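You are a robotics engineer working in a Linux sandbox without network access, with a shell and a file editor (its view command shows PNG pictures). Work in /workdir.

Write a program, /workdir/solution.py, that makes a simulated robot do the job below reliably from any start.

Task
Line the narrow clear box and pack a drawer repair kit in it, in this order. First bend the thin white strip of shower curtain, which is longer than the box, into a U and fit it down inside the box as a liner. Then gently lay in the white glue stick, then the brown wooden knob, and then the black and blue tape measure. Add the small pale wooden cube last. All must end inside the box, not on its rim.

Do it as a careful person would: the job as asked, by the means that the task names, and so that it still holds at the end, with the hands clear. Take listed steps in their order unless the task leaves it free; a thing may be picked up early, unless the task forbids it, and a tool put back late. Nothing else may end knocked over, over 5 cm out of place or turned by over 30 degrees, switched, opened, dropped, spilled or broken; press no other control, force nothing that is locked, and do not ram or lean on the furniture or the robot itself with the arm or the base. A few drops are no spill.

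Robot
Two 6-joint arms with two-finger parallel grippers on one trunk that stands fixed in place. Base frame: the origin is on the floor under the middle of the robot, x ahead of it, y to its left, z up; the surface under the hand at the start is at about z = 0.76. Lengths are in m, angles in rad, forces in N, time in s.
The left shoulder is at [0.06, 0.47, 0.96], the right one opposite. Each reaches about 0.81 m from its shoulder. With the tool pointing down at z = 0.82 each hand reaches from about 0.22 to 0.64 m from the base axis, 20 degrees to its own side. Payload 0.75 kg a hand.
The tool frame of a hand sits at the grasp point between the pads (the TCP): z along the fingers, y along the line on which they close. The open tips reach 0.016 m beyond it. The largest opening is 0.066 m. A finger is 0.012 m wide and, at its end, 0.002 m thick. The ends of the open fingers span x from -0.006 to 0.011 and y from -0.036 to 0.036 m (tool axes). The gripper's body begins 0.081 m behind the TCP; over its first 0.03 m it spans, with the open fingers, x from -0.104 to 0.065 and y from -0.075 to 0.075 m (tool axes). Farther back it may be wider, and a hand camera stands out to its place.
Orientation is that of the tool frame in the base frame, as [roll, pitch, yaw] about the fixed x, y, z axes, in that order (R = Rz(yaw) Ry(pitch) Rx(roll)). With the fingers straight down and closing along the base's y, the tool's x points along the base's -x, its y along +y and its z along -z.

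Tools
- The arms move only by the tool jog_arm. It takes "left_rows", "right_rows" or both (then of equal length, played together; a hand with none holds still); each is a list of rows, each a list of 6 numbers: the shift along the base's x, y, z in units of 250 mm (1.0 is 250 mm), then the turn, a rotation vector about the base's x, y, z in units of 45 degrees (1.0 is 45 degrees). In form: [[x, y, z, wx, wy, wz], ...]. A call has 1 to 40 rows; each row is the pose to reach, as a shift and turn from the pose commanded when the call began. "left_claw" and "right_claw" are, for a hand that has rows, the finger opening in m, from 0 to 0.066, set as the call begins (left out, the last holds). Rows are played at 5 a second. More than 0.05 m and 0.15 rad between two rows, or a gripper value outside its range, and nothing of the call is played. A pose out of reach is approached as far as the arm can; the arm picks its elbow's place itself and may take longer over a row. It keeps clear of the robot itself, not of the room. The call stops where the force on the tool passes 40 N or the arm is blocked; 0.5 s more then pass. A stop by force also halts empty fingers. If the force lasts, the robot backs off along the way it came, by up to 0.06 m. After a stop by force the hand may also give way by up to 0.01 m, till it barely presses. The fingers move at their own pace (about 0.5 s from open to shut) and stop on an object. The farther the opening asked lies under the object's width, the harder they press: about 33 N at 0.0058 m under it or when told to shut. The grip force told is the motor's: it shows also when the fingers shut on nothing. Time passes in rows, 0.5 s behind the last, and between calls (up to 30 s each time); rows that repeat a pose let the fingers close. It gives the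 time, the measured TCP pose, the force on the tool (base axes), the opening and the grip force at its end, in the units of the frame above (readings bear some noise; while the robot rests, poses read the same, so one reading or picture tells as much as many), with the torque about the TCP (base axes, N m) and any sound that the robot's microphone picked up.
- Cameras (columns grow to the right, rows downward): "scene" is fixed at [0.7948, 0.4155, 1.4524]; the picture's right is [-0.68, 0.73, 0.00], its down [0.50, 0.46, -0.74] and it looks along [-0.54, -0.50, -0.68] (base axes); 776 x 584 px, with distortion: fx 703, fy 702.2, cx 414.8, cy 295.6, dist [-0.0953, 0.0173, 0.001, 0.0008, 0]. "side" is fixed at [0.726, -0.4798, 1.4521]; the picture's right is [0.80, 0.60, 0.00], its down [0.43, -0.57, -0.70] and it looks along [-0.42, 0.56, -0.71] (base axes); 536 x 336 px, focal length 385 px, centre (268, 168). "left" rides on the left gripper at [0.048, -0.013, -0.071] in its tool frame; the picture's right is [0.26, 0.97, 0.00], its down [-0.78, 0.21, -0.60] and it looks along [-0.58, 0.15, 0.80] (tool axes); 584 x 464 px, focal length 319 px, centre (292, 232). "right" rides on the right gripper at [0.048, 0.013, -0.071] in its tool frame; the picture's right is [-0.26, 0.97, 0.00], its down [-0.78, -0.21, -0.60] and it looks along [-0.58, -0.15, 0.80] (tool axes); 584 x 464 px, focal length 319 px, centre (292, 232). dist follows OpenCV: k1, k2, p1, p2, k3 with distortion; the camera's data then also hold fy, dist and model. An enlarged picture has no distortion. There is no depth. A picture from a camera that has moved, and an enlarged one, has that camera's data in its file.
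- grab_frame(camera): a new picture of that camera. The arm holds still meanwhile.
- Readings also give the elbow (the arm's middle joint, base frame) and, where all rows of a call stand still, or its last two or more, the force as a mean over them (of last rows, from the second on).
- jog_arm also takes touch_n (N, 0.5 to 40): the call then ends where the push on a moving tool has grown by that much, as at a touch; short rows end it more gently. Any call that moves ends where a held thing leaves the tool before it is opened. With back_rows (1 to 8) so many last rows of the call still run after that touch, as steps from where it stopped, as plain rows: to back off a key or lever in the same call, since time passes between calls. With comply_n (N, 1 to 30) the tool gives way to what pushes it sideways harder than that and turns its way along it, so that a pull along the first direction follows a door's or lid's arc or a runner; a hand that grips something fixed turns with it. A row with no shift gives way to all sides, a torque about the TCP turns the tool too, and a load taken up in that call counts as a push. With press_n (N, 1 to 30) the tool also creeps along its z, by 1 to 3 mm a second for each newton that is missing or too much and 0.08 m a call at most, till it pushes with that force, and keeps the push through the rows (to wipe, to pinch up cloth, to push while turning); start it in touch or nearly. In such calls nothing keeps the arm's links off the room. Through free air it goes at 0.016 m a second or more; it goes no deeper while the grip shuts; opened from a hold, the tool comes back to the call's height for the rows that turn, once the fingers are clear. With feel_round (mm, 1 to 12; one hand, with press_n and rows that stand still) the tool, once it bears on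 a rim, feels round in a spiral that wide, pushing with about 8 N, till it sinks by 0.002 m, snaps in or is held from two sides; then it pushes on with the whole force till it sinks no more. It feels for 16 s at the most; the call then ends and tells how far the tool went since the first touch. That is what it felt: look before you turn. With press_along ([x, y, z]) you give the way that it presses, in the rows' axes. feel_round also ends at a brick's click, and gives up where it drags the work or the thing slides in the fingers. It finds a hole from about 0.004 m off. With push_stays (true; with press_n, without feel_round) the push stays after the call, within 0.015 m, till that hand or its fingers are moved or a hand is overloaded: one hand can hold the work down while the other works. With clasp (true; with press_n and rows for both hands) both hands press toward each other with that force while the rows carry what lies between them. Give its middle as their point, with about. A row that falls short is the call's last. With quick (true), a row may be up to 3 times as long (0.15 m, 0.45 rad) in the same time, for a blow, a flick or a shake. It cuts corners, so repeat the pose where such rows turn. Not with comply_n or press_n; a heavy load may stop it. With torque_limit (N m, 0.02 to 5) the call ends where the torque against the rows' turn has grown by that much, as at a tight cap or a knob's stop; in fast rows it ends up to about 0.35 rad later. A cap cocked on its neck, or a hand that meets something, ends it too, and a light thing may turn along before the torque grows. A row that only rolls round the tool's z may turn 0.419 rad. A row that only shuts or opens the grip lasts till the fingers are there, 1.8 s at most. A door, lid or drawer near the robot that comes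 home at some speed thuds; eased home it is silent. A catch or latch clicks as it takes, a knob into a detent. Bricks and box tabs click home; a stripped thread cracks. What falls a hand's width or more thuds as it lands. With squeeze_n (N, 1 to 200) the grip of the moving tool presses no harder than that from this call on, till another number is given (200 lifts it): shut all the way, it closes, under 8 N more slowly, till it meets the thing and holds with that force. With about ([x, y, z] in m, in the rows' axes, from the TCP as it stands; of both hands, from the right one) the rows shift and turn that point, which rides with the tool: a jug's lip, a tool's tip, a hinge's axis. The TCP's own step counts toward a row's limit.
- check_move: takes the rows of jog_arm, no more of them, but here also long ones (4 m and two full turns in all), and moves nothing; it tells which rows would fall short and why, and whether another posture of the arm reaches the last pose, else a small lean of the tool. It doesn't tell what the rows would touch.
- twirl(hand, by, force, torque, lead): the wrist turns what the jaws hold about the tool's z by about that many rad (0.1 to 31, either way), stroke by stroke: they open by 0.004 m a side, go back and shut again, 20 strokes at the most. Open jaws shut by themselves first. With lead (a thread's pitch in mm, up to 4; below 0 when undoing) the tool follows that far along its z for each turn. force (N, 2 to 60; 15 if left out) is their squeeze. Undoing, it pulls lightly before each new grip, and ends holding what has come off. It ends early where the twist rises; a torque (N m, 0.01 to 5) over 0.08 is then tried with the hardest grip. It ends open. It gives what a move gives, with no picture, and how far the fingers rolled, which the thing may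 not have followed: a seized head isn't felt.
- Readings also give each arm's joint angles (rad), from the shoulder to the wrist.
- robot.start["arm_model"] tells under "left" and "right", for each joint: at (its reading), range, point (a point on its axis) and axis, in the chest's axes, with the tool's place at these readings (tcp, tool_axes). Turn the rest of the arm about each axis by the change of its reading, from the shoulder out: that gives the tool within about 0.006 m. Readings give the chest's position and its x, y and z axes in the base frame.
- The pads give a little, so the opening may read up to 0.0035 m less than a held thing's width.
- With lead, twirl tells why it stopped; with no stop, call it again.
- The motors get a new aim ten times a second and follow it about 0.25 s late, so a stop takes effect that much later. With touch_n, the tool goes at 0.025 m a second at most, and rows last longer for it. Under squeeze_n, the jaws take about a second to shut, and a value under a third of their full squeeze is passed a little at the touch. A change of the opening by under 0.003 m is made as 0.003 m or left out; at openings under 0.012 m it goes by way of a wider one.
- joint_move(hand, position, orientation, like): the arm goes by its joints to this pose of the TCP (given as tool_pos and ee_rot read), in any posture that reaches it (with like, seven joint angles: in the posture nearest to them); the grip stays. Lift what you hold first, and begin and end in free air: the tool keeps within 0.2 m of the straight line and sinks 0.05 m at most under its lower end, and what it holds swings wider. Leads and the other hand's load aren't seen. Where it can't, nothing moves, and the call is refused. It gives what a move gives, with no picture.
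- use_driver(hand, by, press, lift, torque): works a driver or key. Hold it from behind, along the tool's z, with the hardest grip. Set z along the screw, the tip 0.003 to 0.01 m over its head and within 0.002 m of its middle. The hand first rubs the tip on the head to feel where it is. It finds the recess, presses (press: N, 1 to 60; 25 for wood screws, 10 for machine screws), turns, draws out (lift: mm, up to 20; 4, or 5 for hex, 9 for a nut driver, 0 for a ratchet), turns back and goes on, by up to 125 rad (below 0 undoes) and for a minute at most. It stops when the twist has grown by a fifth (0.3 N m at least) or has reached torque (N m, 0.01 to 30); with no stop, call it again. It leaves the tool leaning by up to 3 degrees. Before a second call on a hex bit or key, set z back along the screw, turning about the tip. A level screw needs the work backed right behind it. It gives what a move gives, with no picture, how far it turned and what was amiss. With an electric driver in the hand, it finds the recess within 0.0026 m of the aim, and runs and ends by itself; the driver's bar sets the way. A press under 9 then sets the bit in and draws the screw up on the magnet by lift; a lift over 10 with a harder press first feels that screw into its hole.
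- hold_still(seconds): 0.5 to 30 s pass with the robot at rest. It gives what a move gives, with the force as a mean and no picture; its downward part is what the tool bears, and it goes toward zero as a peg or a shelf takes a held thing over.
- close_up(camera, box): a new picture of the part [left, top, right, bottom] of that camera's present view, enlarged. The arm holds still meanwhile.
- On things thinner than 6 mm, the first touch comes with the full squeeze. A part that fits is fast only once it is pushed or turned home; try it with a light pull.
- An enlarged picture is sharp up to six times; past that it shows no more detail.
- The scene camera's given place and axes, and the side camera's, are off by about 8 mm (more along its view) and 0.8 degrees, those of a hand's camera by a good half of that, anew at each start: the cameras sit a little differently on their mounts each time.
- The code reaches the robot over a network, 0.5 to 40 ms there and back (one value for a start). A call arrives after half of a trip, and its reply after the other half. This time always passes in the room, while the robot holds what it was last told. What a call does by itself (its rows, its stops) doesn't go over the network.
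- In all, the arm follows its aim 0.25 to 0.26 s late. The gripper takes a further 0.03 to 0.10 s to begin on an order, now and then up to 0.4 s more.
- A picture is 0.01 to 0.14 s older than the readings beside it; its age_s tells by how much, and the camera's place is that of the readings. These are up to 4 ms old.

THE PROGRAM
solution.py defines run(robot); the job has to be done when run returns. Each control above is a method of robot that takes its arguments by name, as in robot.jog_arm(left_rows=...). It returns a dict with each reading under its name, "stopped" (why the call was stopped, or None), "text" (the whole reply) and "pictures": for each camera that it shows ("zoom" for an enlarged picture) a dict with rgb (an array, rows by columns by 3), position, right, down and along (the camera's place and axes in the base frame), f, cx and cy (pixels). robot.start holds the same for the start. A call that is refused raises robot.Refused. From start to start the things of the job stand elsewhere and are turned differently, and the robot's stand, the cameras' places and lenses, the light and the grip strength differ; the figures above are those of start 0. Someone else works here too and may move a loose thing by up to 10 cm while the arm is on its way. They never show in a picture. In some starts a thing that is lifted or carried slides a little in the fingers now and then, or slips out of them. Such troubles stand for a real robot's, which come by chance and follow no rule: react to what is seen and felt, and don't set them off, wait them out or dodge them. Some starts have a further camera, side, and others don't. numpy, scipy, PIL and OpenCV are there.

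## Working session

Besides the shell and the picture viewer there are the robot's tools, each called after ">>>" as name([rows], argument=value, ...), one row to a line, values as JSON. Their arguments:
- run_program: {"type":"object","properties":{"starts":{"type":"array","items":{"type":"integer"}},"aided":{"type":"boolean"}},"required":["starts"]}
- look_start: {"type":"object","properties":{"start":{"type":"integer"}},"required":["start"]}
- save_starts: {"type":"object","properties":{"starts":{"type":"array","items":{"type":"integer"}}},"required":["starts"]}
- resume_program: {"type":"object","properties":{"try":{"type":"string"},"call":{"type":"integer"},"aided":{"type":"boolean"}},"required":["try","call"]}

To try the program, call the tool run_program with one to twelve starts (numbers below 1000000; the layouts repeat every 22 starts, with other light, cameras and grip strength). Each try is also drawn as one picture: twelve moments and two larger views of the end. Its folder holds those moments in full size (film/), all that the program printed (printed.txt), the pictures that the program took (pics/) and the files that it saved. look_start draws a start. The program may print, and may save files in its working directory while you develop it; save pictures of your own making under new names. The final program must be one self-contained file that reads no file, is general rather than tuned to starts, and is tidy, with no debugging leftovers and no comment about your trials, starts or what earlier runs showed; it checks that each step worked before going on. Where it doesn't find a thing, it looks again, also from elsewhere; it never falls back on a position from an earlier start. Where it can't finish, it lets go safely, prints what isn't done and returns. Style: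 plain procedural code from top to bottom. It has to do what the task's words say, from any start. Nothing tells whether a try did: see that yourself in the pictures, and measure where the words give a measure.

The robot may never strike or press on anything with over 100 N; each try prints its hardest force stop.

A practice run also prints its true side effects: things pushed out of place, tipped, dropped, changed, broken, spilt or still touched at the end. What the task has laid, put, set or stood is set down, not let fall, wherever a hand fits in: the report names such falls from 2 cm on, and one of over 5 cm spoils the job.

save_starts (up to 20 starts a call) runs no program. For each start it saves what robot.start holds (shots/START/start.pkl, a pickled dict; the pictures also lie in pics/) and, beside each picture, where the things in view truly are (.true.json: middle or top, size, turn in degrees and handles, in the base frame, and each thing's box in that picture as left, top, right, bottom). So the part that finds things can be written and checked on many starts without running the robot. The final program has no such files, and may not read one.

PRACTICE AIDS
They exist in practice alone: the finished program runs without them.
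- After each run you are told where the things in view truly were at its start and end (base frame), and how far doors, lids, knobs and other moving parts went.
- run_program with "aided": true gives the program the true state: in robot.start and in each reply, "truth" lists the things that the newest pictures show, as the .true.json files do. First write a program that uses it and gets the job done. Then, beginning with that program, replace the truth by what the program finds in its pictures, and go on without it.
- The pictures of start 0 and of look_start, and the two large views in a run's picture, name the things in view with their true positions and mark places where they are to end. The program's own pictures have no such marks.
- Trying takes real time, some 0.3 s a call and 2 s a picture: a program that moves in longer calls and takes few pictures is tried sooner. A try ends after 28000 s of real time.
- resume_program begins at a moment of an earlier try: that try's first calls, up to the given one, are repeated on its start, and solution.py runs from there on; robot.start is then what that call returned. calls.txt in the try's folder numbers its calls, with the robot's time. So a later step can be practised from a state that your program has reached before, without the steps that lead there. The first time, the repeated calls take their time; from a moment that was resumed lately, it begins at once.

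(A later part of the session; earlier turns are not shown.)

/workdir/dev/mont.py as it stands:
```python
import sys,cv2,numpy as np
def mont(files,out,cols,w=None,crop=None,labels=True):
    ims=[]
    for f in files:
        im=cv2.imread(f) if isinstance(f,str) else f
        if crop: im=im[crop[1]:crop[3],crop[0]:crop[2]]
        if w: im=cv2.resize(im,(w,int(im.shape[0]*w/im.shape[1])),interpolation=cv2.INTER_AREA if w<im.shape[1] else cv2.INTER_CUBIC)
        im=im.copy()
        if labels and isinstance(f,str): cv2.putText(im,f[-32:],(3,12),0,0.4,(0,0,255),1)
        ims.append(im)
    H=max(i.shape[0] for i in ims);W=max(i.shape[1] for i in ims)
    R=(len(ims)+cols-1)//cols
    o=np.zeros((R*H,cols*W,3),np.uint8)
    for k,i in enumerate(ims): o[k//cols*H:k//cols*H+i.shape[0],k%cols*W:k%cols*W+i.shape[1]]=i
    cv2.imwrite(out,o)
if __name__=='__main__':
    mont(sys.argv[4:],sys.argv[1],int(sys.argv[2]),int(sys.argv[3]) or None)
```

```bash
cd /workdir; ls; ls src dev runs; cat src/10_head.py src/20_arm.py
```

```text
__pycache__
dev
pics
runs
shots
solution.py
src
start0
dev:
ba0.py
ba1.py
base.py
dbg.py
e1.py
e10.py
e11.py
e12.py
e13.py
e2.py
e3.py
e4.py
e5.py
e6.py
e7.py
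e8.py
e9.py
fm.py
fm2.py
fm3.py
fric.py
fric2.py
kin.py
lay.py
lib.py
mk.sh
mont.py
pnp.py
pnp2.py
t1.py

runs:
003_start0
004_start0
005_start0
005_start1
005_start2
006_start0
006_start2
006_start3
007_start0
007_start2
007_start3
008_start0
009_start0
010_start0
011_start0
012_start0
012_start2
013_start0
014_start0
015_start0
016_start0

src:
10_head.py
20_arm.py
30_cal.py
import itertools

import cv2
import numpy as np
from scipy import ndimage, optimize
from scipy.spatial.transform import Rotation

HANDS = ("right", "left")
SIDE = {"right": -1.0, "left": 1.0}
UP = np.array([0.0, 0.0, 1.0])
DOWN = np.diag([-1.0, 1.0, -1.0])         # fingers straight down, closing along the base's y
OPEN = 0.066
TIP = np.array([0.0032, 0.0, 0.016])      # middle of the fingertips in the tool frame
JOINTS = [0, 1, 3, 4, 5, 6]               # the readings hold a dummy third joint
FRICTION = np.array([2.5, 8.0, 6.0, 2.0, 3.5, 2.5]) * 1e-3    # rad that a joint trails its command
STRAIN = np.array([0.0, 0.028, 0.0, 0.0, 0.0, 0.0])            # and so much more for each metre of reach

state = {}   # the robot, its last readings, the arms' models and what is known of the table


class Trouble(Exception):
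    """A step that could not be done."""


def turn(vector):
    return Rotation.from_rotvec(vector).as_matrix()


def turn_of(matrix):
    return Rotation.from_matrix(matrix).as_rotvec()


def unit(v):
    return v / np.linalg.norm(v, axis=-1, keepdims=True)


def heading(yaw):
    return np.array([np.cos(yaw), np.sin(yaw), 0.0])


def upright(matrix):
    u, _, v = np.linalg.svd(matrix)
    return u @ v


# ---------------------------------------------------------------- arms

def make_arm(start, hand):
    """The arm's geometry, with no joint offsets or camera shift known yet."""
    model, chest = start["arm_model"][hand], np.array(start["chest position"])
    return dict(at=np.array(model["at"])[JOINTS], point=np.array(model["point"])[JOINTS] + chest,
                axis=unit(np.array(model["axis"])[JOINTS]), range=np.array(model["range"])[JOINTS],
                tcp=np.array(model["tcp"]) + chest, axes=upright(np.array(model["tool_axes"]).T),
                error=np.zeros(12), play=np.zeros(6))


def forward(arm, q):
    """Place, axes and Jacobian of the tool at these joint angles."""
    R, shift, axes, points = np.eye(3), np.zeros(3), [], []
    for step, point, axis in zip(turn(arm["axis"] * (q - arm["at"])[:, None]), arm["point"], arm["axis"]):
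        axes.append(R @ axis)
        points.append(R @ point + shift)
        shift, R = shift + R @ (point - step @ point), R @ step
    p, axes = R @ arm["tcp"] + shift, np.array(axes)
    return p, R @ arm["axes"], np.vstack([np.cross(axes, p - np.array(points)).T, axes.T])


def inverse(arm, p, R, q):
    """Joint angles near q that give this pose, or None."""
    for _ in range(40):
        at, axes, J = forward(arm, q)
        miss = np.r_[p - at, turn_of(R @ axes.T)]
        if np.abs(miss).max() < 2e-5:
            return q
        step = np.linalg.solve(J.T @ J + 1e-5 * np.eye(6), J.T @ miss)
        q = q + step * min(1.0, 0.4 / np.abs(step).max())
        q[2] = max(q[2], 0.1)
    return None


def read_joints(hand):
    """The joint angles as the motors read them, refined by the finer reading of the tool's pose."""
    reply = state["reply"]
    q = np.array(reply[hand + "_joint angles"])[JOINTS]
    R = Rotation.from_euler("xyz", reply[hand + "_ee_rot"]).as_matrix()
    at, axes, J = forward(state[hand], q)
    miss = np.r_[(np.array(reply[hand + "_tool_pos"]) - at) * 10, turn_of(R @ axes.T)]
    J = J * np.array([10, 10, 10, 1, 1, 1])[:, None]
    return q + np.linalg.solve(J.T @ J + np.eye(6), J.T @ miss)


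def tool_pose(hand):
    """Where the tool truly is."""
    return forward(state[hand], read_joints(hand) + state[hand]["error"][:6])[:2]


def gap(hand):
    return state["reply"][hand + "_finger_gap"]


def posture(hand, p, R, near=None, elbow=0.5):
    """The readings that put the tool truly at this pose, or None where that is at the edge of the arm's reach."""
    arm = state[hand]
    if near is None:
        out = p - arm["point"][0]
        yaw = np.arctan2(R[1, 1], R[0, 1]) - np.pi / 2
        swing = -SIDE[hand] * np.arctan2(out[1], out[0])
        roll = swing + SIDE[hand] * yaw
        near = np.array([swing, 0.3, 1.4, 0.0, 1.4, np.arctan2(np.sin(roll), np.cos(roll))])
    q = inverse(arm, p, R, near + arm["error"][:6])
    if q is None:
        return None
    q = q - arm["error"][:6]
    inside = np.all(q > arm["range"][:, 0] + 0.08) and np.all(q < arm["range"][:, 1] - 0.08)
    return q if inside and q[2] > elbow else None


def play(hand, path, claw=None, pressing=False, **options):
    """Run through these joint readings, each joint led by as much as its friction makes it trail."""
    arm = state[hand]
    for first in range(0, len(path), 30):
        q = before = read_joints(hand)
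        origin, axes, _ = forward(arm, q + arm["play"])
        lead, rows = arm["play"], [np.zeros(6)]
        for target in path[first:first + 30]:
            most = FRICTION + STRAIN * np.linalg.norm((forward(arm, target)[0] - arm["point"][0])[:2])
            lead = np.clip(lead + 8 * (target - q), -most, most)
            q = target
            p, R, _ = forward(arm, q + lead)
            row = np.r_[p - origin, turn_of(R @ axes.T)]
            step = row - rows[-1]
            parts = int(max(np.linalg.norm(step[:3]) / 0.048, np.linalg.norm(step[3:]) / 0.145)) + 1
            rows += [row - step * k / parts for k in range(parts - 1, -1, -1)]
        call = {hand + "_rows": (np.array(rows[1:41]) / np.repeat([0.25, np.pi / 4], 3)).tolist(), **options}
        if claw is not None:
            call[hand + "_claw"] = float(claw)
        reply = state["reply"] = state["robot"].jog_arm(**call)
        now = read_joints(hand)
        if reply["stopped"] or "approached as far" in reply["text"]:
            arm["play"] = np.zeros(6)
            return reply["stopped"] or "out of reach"
        arm["play"] = q + lead - now
        if not pressing:
            arm["play"] = np.where(np.abs(now - before) > 0.004, lead, np.clip(arm["play"], -most, most))
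    return None


def line(hand, poses, step):
    """Joint readings along straight lines through these poses, by the joints where a line leaves the reach."""
    q, (p0, R0), path = read_joints(hand), tool_pose(hand), []
    for p1, R1 in poses:
        w = turn_of(R1 @ R0.T)
        count = int(max(np.linalg.norm(p1 - p0) / step, np.linalg.norm(w) / (4 * step))) + 1
        part = [q]
        for k in np.arange(1, count + 1) / count:
            part.append(posture(hand, p0 + k * (p1 - p0), turn(k * w) @ R0, part[-1], elbow=0.4))
            if part[-1] is None or np.abs(part[-1] - part[-2]).max() > 0.5:
                end = posture(hand, p1, R1, elbow=0.4)
                if end is None:
                    raise Trouble("a place is out of the %s arm's reach" % hand)
                part = list(np.linspace(q, end, max(count, int(np.abs(end - q).max() / 0.08) + 1) + 1))
                break
        path += part[1:]
        q, p0, R0 = path[-1], p1, R1
    return path


def move(hand, p, R, step=0.03, within=None, **options):
    """Move straight to a pose and, if asked, correct it till it is that near. Returns why it stopped, or None."""
    stopped = play(hand, line(hand, [(p, R)], step), **options)
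    for _ in range(4 if within else 0):
        at, axes = tool_pose(hand)
        if stopped or max(np.linalg.norm(p - at), 0.1 * np.linalg.norm(turn_of(R @ axes.T))) < within:
            break
        stopped = play(hand, line(hand, [(p, R)], step))
    return stopped


def grip(hand, opening, rows=3, **options):
    """Set the fingers while the arm keeps its command."""
    call = {hand + "_rows": [[0.0] * 6] * rows, hand + "_claw": float(opening)}
    before = read_joints(hand)
    state["reply"] = state["robot"].jog_arm(**call, **options)
    state[hand]["play"] = state[hand]["play"] + before - read_joints(hand)
```

```bash
cd /workdir; cat src/30_cal.py; cat dev/dbg.py; cat dev/lib.py
```

```text
# ---------------------------------------------------------------- cameras

def camera_axes(picture):
    return upright(np.array([picture["right"], picture["down"], picture["along"]]).T)


def place_camera(view, error):
    """True place and axes of a hand's camera, given the joint offsets and the camera's shift on its mount."""
    p, R, _ = forward(state[view["hand"]], view["q"] + error[:6])
    return p + R @ (view["mount"] + error[6:9]), R @ turn(error[9:]) @ view["mount_axes"]


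def look(hand, box=None):
    """A picture of the hand's camera, with the camera's true pose."""
    robot = state["robot"]
    state["reply"] = robot.hold_still(seconds=0.5)
    reply = robot.grab_frame(camera=hand) if box is None else robot.close_up(camera=hand, box=box)
    picture = next(iter(reply["pictures"].values()))
    q = read_joints(hand)
    p, R, _ = forward(state[hand], q)
    view = dict(hand=hand, q=q, gap=gap(hand), rgb=np.asarray(picture["rgb"]), f=picture["f"],
                centre=np.array([picture["cx"], picture["cy"]]) - 0.5,
                mount=(np.array(picture["position"]) - p) @ R, mount_axes=R.T @ camera_axes(picture))
    view["C"], view["R"] = place_camera(view, state[hand]["error"])
    return view


def project(view, points):
    local = (points - view["C"]) @ view["R"]
    return local[..., :2] / np.maximum(local[..., 2:], 1e-3) * view["f"] + view["centre"]


def sight(view, pixels):
    """The directions of these pixels in the camera's own axes."""
    flat = (pixels - view["centre"]) / view["f"]
    return unit(np.concatenate([flat, np.ones_like(flat[..., :1])], axis=-1))


def back_project(view, pixels, height):
    ray = sight(view, pixels) @ view["R"].T
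    return view["C"] + ray * (height - view["C"][2]) / np.minimum(ray[..., 2:], -1e-3)


def find_fingertips(views):
    """The open fingers' outline in a hand's pictures, and the pixel in the middle of each fingertip's edge."""
    bright = np.percentile([view["rgb"].max(axis=2) for view in views], 75, axis=0).astype(np.float32)
    level = 0.5 * (np.percentile(bright, 5) + np.percentile(bright, 70))
    fine = cv2.resize(bright, None, fx=4, fy=4, interpolation=cv2.INTER_CUBIC) < level
    edges = []
    for outline in cv2.findContours(fine.astype(np.uint8), cv2.RETR_EXTERNAL, cv2.CHAIN_APPROX_NONE)[0]:
        corners = (cv2.approxPolyDP(outline, 5, True)[:, 0] + 0.5) / 4 - 0.5
        edges += zip(corners, np.roll(corners, 1, axis=0))
    edges = np.array(edges)
    ends = back_project(dict(views[0], C=views[0]["mount"] * [1, 1, -1], R=views[0]["mount_axes"] * [[1], [1], [-1]]),
                        edges, -TIP[2])[..., :2]
    tips = []
    for side in (-1, 1):
        miss = (np.linalg.norm(np.abs(ends[:, 0] - ends[:, 1]) - [0.01, 0], axis=1)
                + 0.25 * np.linalg.norm(ends.mean(axis=1) - [TIP[0], side * OPEN / 2], axis=1))
        if miss.min() < 0.006:
            tips.append((TIP + [0, side * views[0]["gap"] / 2, 0], edges[miss.argmin()].mean(axis=0)))
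    return bright < level, tips


def find_features(view, fingers):
    free = cv2.dilate(fingers.astype(np.uint8), np.ones((11, 11), np.uint8)) == 0
    sift = cv2.SIFT_create(1000, contrastThreshold=0.008, edgeThreshold=8, enable_precise_upscale=True)
    points, words = sift.detectAndCompute(cv2.cvtColor(view["rgb"], cv2.COLOR_RGB2GRAY), free.astype(np.uint8))
    if len(points) < 2:
        return np.eye(3), np.eye(3, 128, dtype=np.float32), np.ones(3)
    return (sight(view, np.array([point.pt for point in points])), np.sqrt(words / words.sum(axis=1, keepdims=True)),
            np.array([max(1.0, point.size / 4) for point in points]))


def match_features(views, features, slack):
    """Like features of two pictures whose rays meet, to within slack (rad), at about the table's level."""
    matches = []
    for a, b in itertools.combinations(range(len(views)), 2):
        base = views[b]["C"] - views[a]["C"]
        if np.linalg.norm(base) < 0.02:
            continue
        likeness = features[a][1] @ features[b][1].T
        i, j = np.arange(len(likeness)), likeness.argmax(axis=1)
        best, mutual = likeness[i, j], likeness.argmax(axis=0)[j] == i
        likeness[i, j] = 0
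        keep = mutual & (1 - best < 0.7 * (1 - likeness.max(axis=1)))
        i, j = i[keep], j[keep]
        ray_a, ray_b = features[a][0][i] @ views[a]["R"].T, features[b][0][j] @ views[b]["R"].T
        point, miss = meet(views[a]["C"], ray_a, views[b]["C"], ray_b)
        keep = (np.abs(miss) < slack) & (np.abs(point[:, 2] - 0.8) < 0.1 + 2 * slack)
        if keep.sum() >= 5:
            matches += [(a, b, *features[a][0][k], *features[b][0][m], max(features[a][2][k], features[b][2][m]))
                        for k, m in zip(i[keep], j[keep])]
    return np.array(matches).reshape(-1, 9)


def meet(from_a, ray_a, from_b, ray_b):
    """Where pairs of rays come nearest, and the angle by which they miss each other."""
    base, normal = from_b - from_a, np.cross(ray_a, ray_b)
    reach = (np.cross(base, ray_b) * normal).sum(axis=1) / ((normal ** 2).sum(axis=1) + 1e-12)
    lever = np.hypot(np.linalg.norm(np.cross(base, ray_a), axis=1), np.linalg.norm(np.cross(base, ray_b), axis=1))
    return from_a + reach[:, None] * ray_a, (normal * base).sum(axis=1) / (lever + 1e-9)


def calibrate(views):
    """Fit both arms' joint offsets and camera mounts so that the pictures agree; then measure the table's level."""
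    spread = np.tile([0.02, 0.01, 0.01, 0.05, 0.05, 0.08] + [0.005] * 3 + [0.01] * 3, 2)
    sample, tips = {}, {}
    for hand in HANDS:
        own = [view for view in views if view["hand"] == hand]
        sample[hand] = own[0]
        state[hand]["fingers"], tips[hand] = find_fingertips(own)
    features = [find_features(view, state[view["hand"]]["fingers"]) for view in views]

    def crossings(errors, matches):
        for view in views:
            view["C"], view["R"] = place_camera(view, errors.reshape(2, 12)[HANDS.index(view["hand"])])
        C, R = np.array([view["C"] for view in views]), np.array([view["R"] for view in views])
        a, b = matches[:, :2].T.astype(int)
        return meet(C[a], np.einsum("nij,nj->ni", R[a], matches[:, 2:5]),
                    C[b], np.einsum("nij,nj->ni", R[b], matches[:, 5:8]))

    def misses(errors, matches, scale):
        miss = crossings(errors, matches)[1] * views[0]["f"] / matches[:, 8] / scale
        parts = [np.sign(miss) * np.sqrt(np.log1p(miss ** 2)), errors / spread]
        for hand, error in zip(HANDS, errors.reshape(2, 12)):
            own = dict(sample[hand], C=sample[hand]["mount"] + error[6:9], R=turn(error[9:]) @ sample[hand]["mount_axes"])
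            parts += [project(own, tip) - pixel for tip, pixel in tips[hand]]
        return np.concatenate(parts)

    errors = np.concatenate([state[hand]["error"] for hand in HANDS])
    for slack, scales in ((0.1, (8, 3, 1)), (0.01, (0.7,))):
        matches = match_features(views, features, slack)
        if len(matches) < 100:
            return False
        for scale in scales:
            errors = optimize.least_squares(misses, errors, x_scale=spread, args=(matches, scale), max_nfev=12).x
        points, miss = crossings(errors, matches)
    for hand, error in zip(HANDS, errors.reshape(2, 12)):
        state[hand]["error"] = error
    good = np.abs(miss) * views[0]["f"] < 0.7
    levels = np.arange(0.74, 0.78, 0.0002)
    counts = np.exp(-0.5 * ((points[good, 2] - levels[:, None]) / 0.001) ** 2).sum(axis=1)
    state["table"] = levels[counts.argmax()]
    state["dbg"] = (len(matches), good.sum(), points[good], matches[good])
    return good.sum() > 300


SURVEY = [   # for the right hand, mirrored for the left: x, y, z, lean sideways, lean forward, yaw
    (0.30, -0.12, 1.08, 0.0, 0.0, 0.0), (0.27, -0.04, 1.04, 0.15, 0.15, 0.15), (0.33, -0.02, 0.97, 0.45, -0.1, -0.2),
    (0.36, -0.06, 0.94, 0.3, -0.45, 0.1), (0.38, -0.10, 0.98, 0.0, 0.1, 0.7), (0.40, -0.16, 1.00, -0.2, 0.2, 1.2),
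    (0.35, -0.22, 0.95, -0.3, 0.3, 0.5), (0.30, -0.24, 1.02, 0.1, 0.35, 0.0), (0.40, -0.22, 0.94, 0.4, 0.2, -0.5),
    (0.42, -0.28, 1.02, 0.1, 0.1, -1.0), (0.32, -0.34, 1.00, -0.1, -0.1, -0.3), (0.30, -0.36, 1.06, 0.0, 0.25, 0.3)]


def survey_pose(hand, x, y, z, sideways, ahead, yaw):
    mirror = -SIDE[hand]
    return np.array([x, mirror * y, z]), turn([mirror * sideways, 0, 0]) @ turn([0, ahead, 0]) @ turn(mirror * yaw * UP) @ DOWN


def park(hand):
    move(hand, *survey_pose(hand, *SURVEY[-1]))


def survey():
    """Look over the table from many sides with each hand in turn."""
    views = []
    park("left")
    for hand in HANDS:
        for stop in SURVEY:
            move(hand, *survey_pose(hand, *stop), claw=OPEN)
            views.append(look(hand))
    return views


import pickle, time, os
np.set_printoptions(suppress=True, linewidth=200, precision=4)
LOG = open("log.txt", "w")
def log(*a):
    print(*a, file=LOG); LOG.flush()
def dump(name, o):
    pickle.dump(o, open(name, "wb"))
def begin(robot):
    state.update(robot=robot, reply=robot.start)
    for hand in HANDS: state[hand] = make_arm(robot.start, hand)
def snap():
    return {k: v for k, v in state.items() if k not in ("robot", "reply")}
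def truth(name, r=None):
    for t in (r or state["robot"].grab_frame(camera="scene"))["truth"]:
        if t["name"] == name and "centre" in t: return t
_move = move
def move(hand, p, R, *a, **k):
    s = _move(hand, p, R, *a, **k)
    at, ax = tool_pose(hand)
    log("move", hand, p, "err", ((at - p) * 1e3).round(1), np.degrees(turn_of(ax @ R.T)).round(1), "F", state["reply"][hand + "_contact_force"], "gap", gap(hand), "t", state["reply"]["time_s"], s, k)
    return s
def resume(robot, path):
    state.update(pickle.load(open(path, "rb")))
    state["robot"] = robot
    state["reply"] = robot.hold_still(seconds=0.5)
def zoom(hand, centre, radius):
    v = look(hand)
    px = project(v, np.array(centre, float))
    r = radius / np.linalg.norm(v["C"] - centre) * v["f"]
    w, h = r * 584 / 464, r
    cx, cy = np.clip(px[0], w, 584 - w), np.clip(px[1], h, 464 - h)
    box = [int(max(0, cx - w)), int(max(0, cy - h)), int(min(584, cx + w)), int(min(464, cy + h))]
    return look(hand, box)
def aim(hand, target, R, dist, pixel=(292, 110)):
    v = state.setdefault(hand + "_view", None) or look(hand)
    state[hand + "_view"] = v
    e = state[hand]["error"]
    ray = R @ turn(e[9:]) @ v["mount_axes"] @ sight(v, np.array(pixel, float))
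    return np.array(target) - dist * ray - R @ (v["mount"] + e[6:9])
def G(p):   # truth frame -> own frame for start 0
    return turn([0, 0, state.get("gauge", -0.0095)]) @ np.array(p, float)
def tipmove(hand, tip, R, **k):
    return move(hand, np.array(tip) - R @ TIP, R, **k)
def shot(tag, cam="side", box=(200, 90, 380, 250)):
    r = state["robot"].close_up(camera=cam, box=list(box))
    state["n"] = state.get("n", 0) + 1
    cv2.imwrite("s%02d_%s.png" % (state["n"], tag), np.asarray(r["pictures"]["zoom"]["rgb"])[..., ::-1])
    for t in r.get("truth", []):
        if t["name"] == "shower curtain scrap": log(tag, t["own_corners"], t["top_z"], t["centre"], t["lies_open"])
def axes(close, side, lean=0.0, roll=0.0):
    """tool axes: camera side toward `side`, leaning that way by lean; rolled about the tool's x"""
    x = unit(np.array(side, float)); R = np.array([x, np.cross(-UP, x), -UP]).T
    return R @ turn([0, -lean, 0]) @ turn([roll, 0, 0])
def things(r):
    for t in r.get("truth", []):
        if t["name"] in ("glue stick", "old wooden knob", "tape measure", "wooden block", "ring box") and "centre" in t:
            log("   ", t["name"], t["centre"], t["yaw"], t["tilt"], t["foot_top_z"])
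def shot2(tag, box=(290, 250, 510, 440)):
    r = state["robot"].close_up(camera="scene", box=list(box))
    state["n"] = state.get("n", 0) + 1
    cv2.imwrite("s%02d_%s.png" % (state["n"], tag), np.asarray(r["pictures"]["zoom"]["rgb"])[..., ::-1])
    log(tag); things(r)
    for t in r.get("truth", []):
        if t["name"] == "shower curtain scrap": log("    strip", t["own_corners"], t["top_z"])
def hshot(tag, hand):
    v = look(hand); state["n"] = state.get("n", 0) + 1
    cv2.imwrite("s%02d_%s.png" % (state["n"], tag), v["rgb"][..., ::-1]); dump("s%02d_%s.pkl" % (state["n"], tag), v)
    return v
import glob, pickle, time, sys
for _f in sorted(glob.glob('/workdir/src/[0-9]*.py')): exec(compile(open(_f).read(), _f, 'exec'))
np.set_printoptions(suppress=True, linewidth=200, precision=4)
from mont import mont
def load(p): return pickle.load(open(p, 'rb'))
def rectify(v, origin, ex, ey, w, h, res=0.0002, grid=0.01):
    a = np.arange(-w, w, res); b = np.arange(-h, h, res)
    P = np.array(origin) + a[None, :, None] * np.array(ex) + b[:, None, None] * np.array(ey)
    uv = project(v, P).astype(np.float32)
    im = cv2.remap(v['rgb'], uv[..., 0], uv[..., 1], cv2.INTER_CUBIC)[..., ::-1].copy()
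    if grid:
        for x in np.arange(-0.2, 0.2, grid):
            for y in np.arange(-0.2, 0.2, grid):
                if abs(x) < w and abs(y) < h:
                    cv2.circle(im, (int(round((x + w) / res)), int(round((y + h) / res))), 3 if abs(x) < 1e-6 or abs(y) < 1e-6 else 1, (0, 0, 255), -1)
    return im
```

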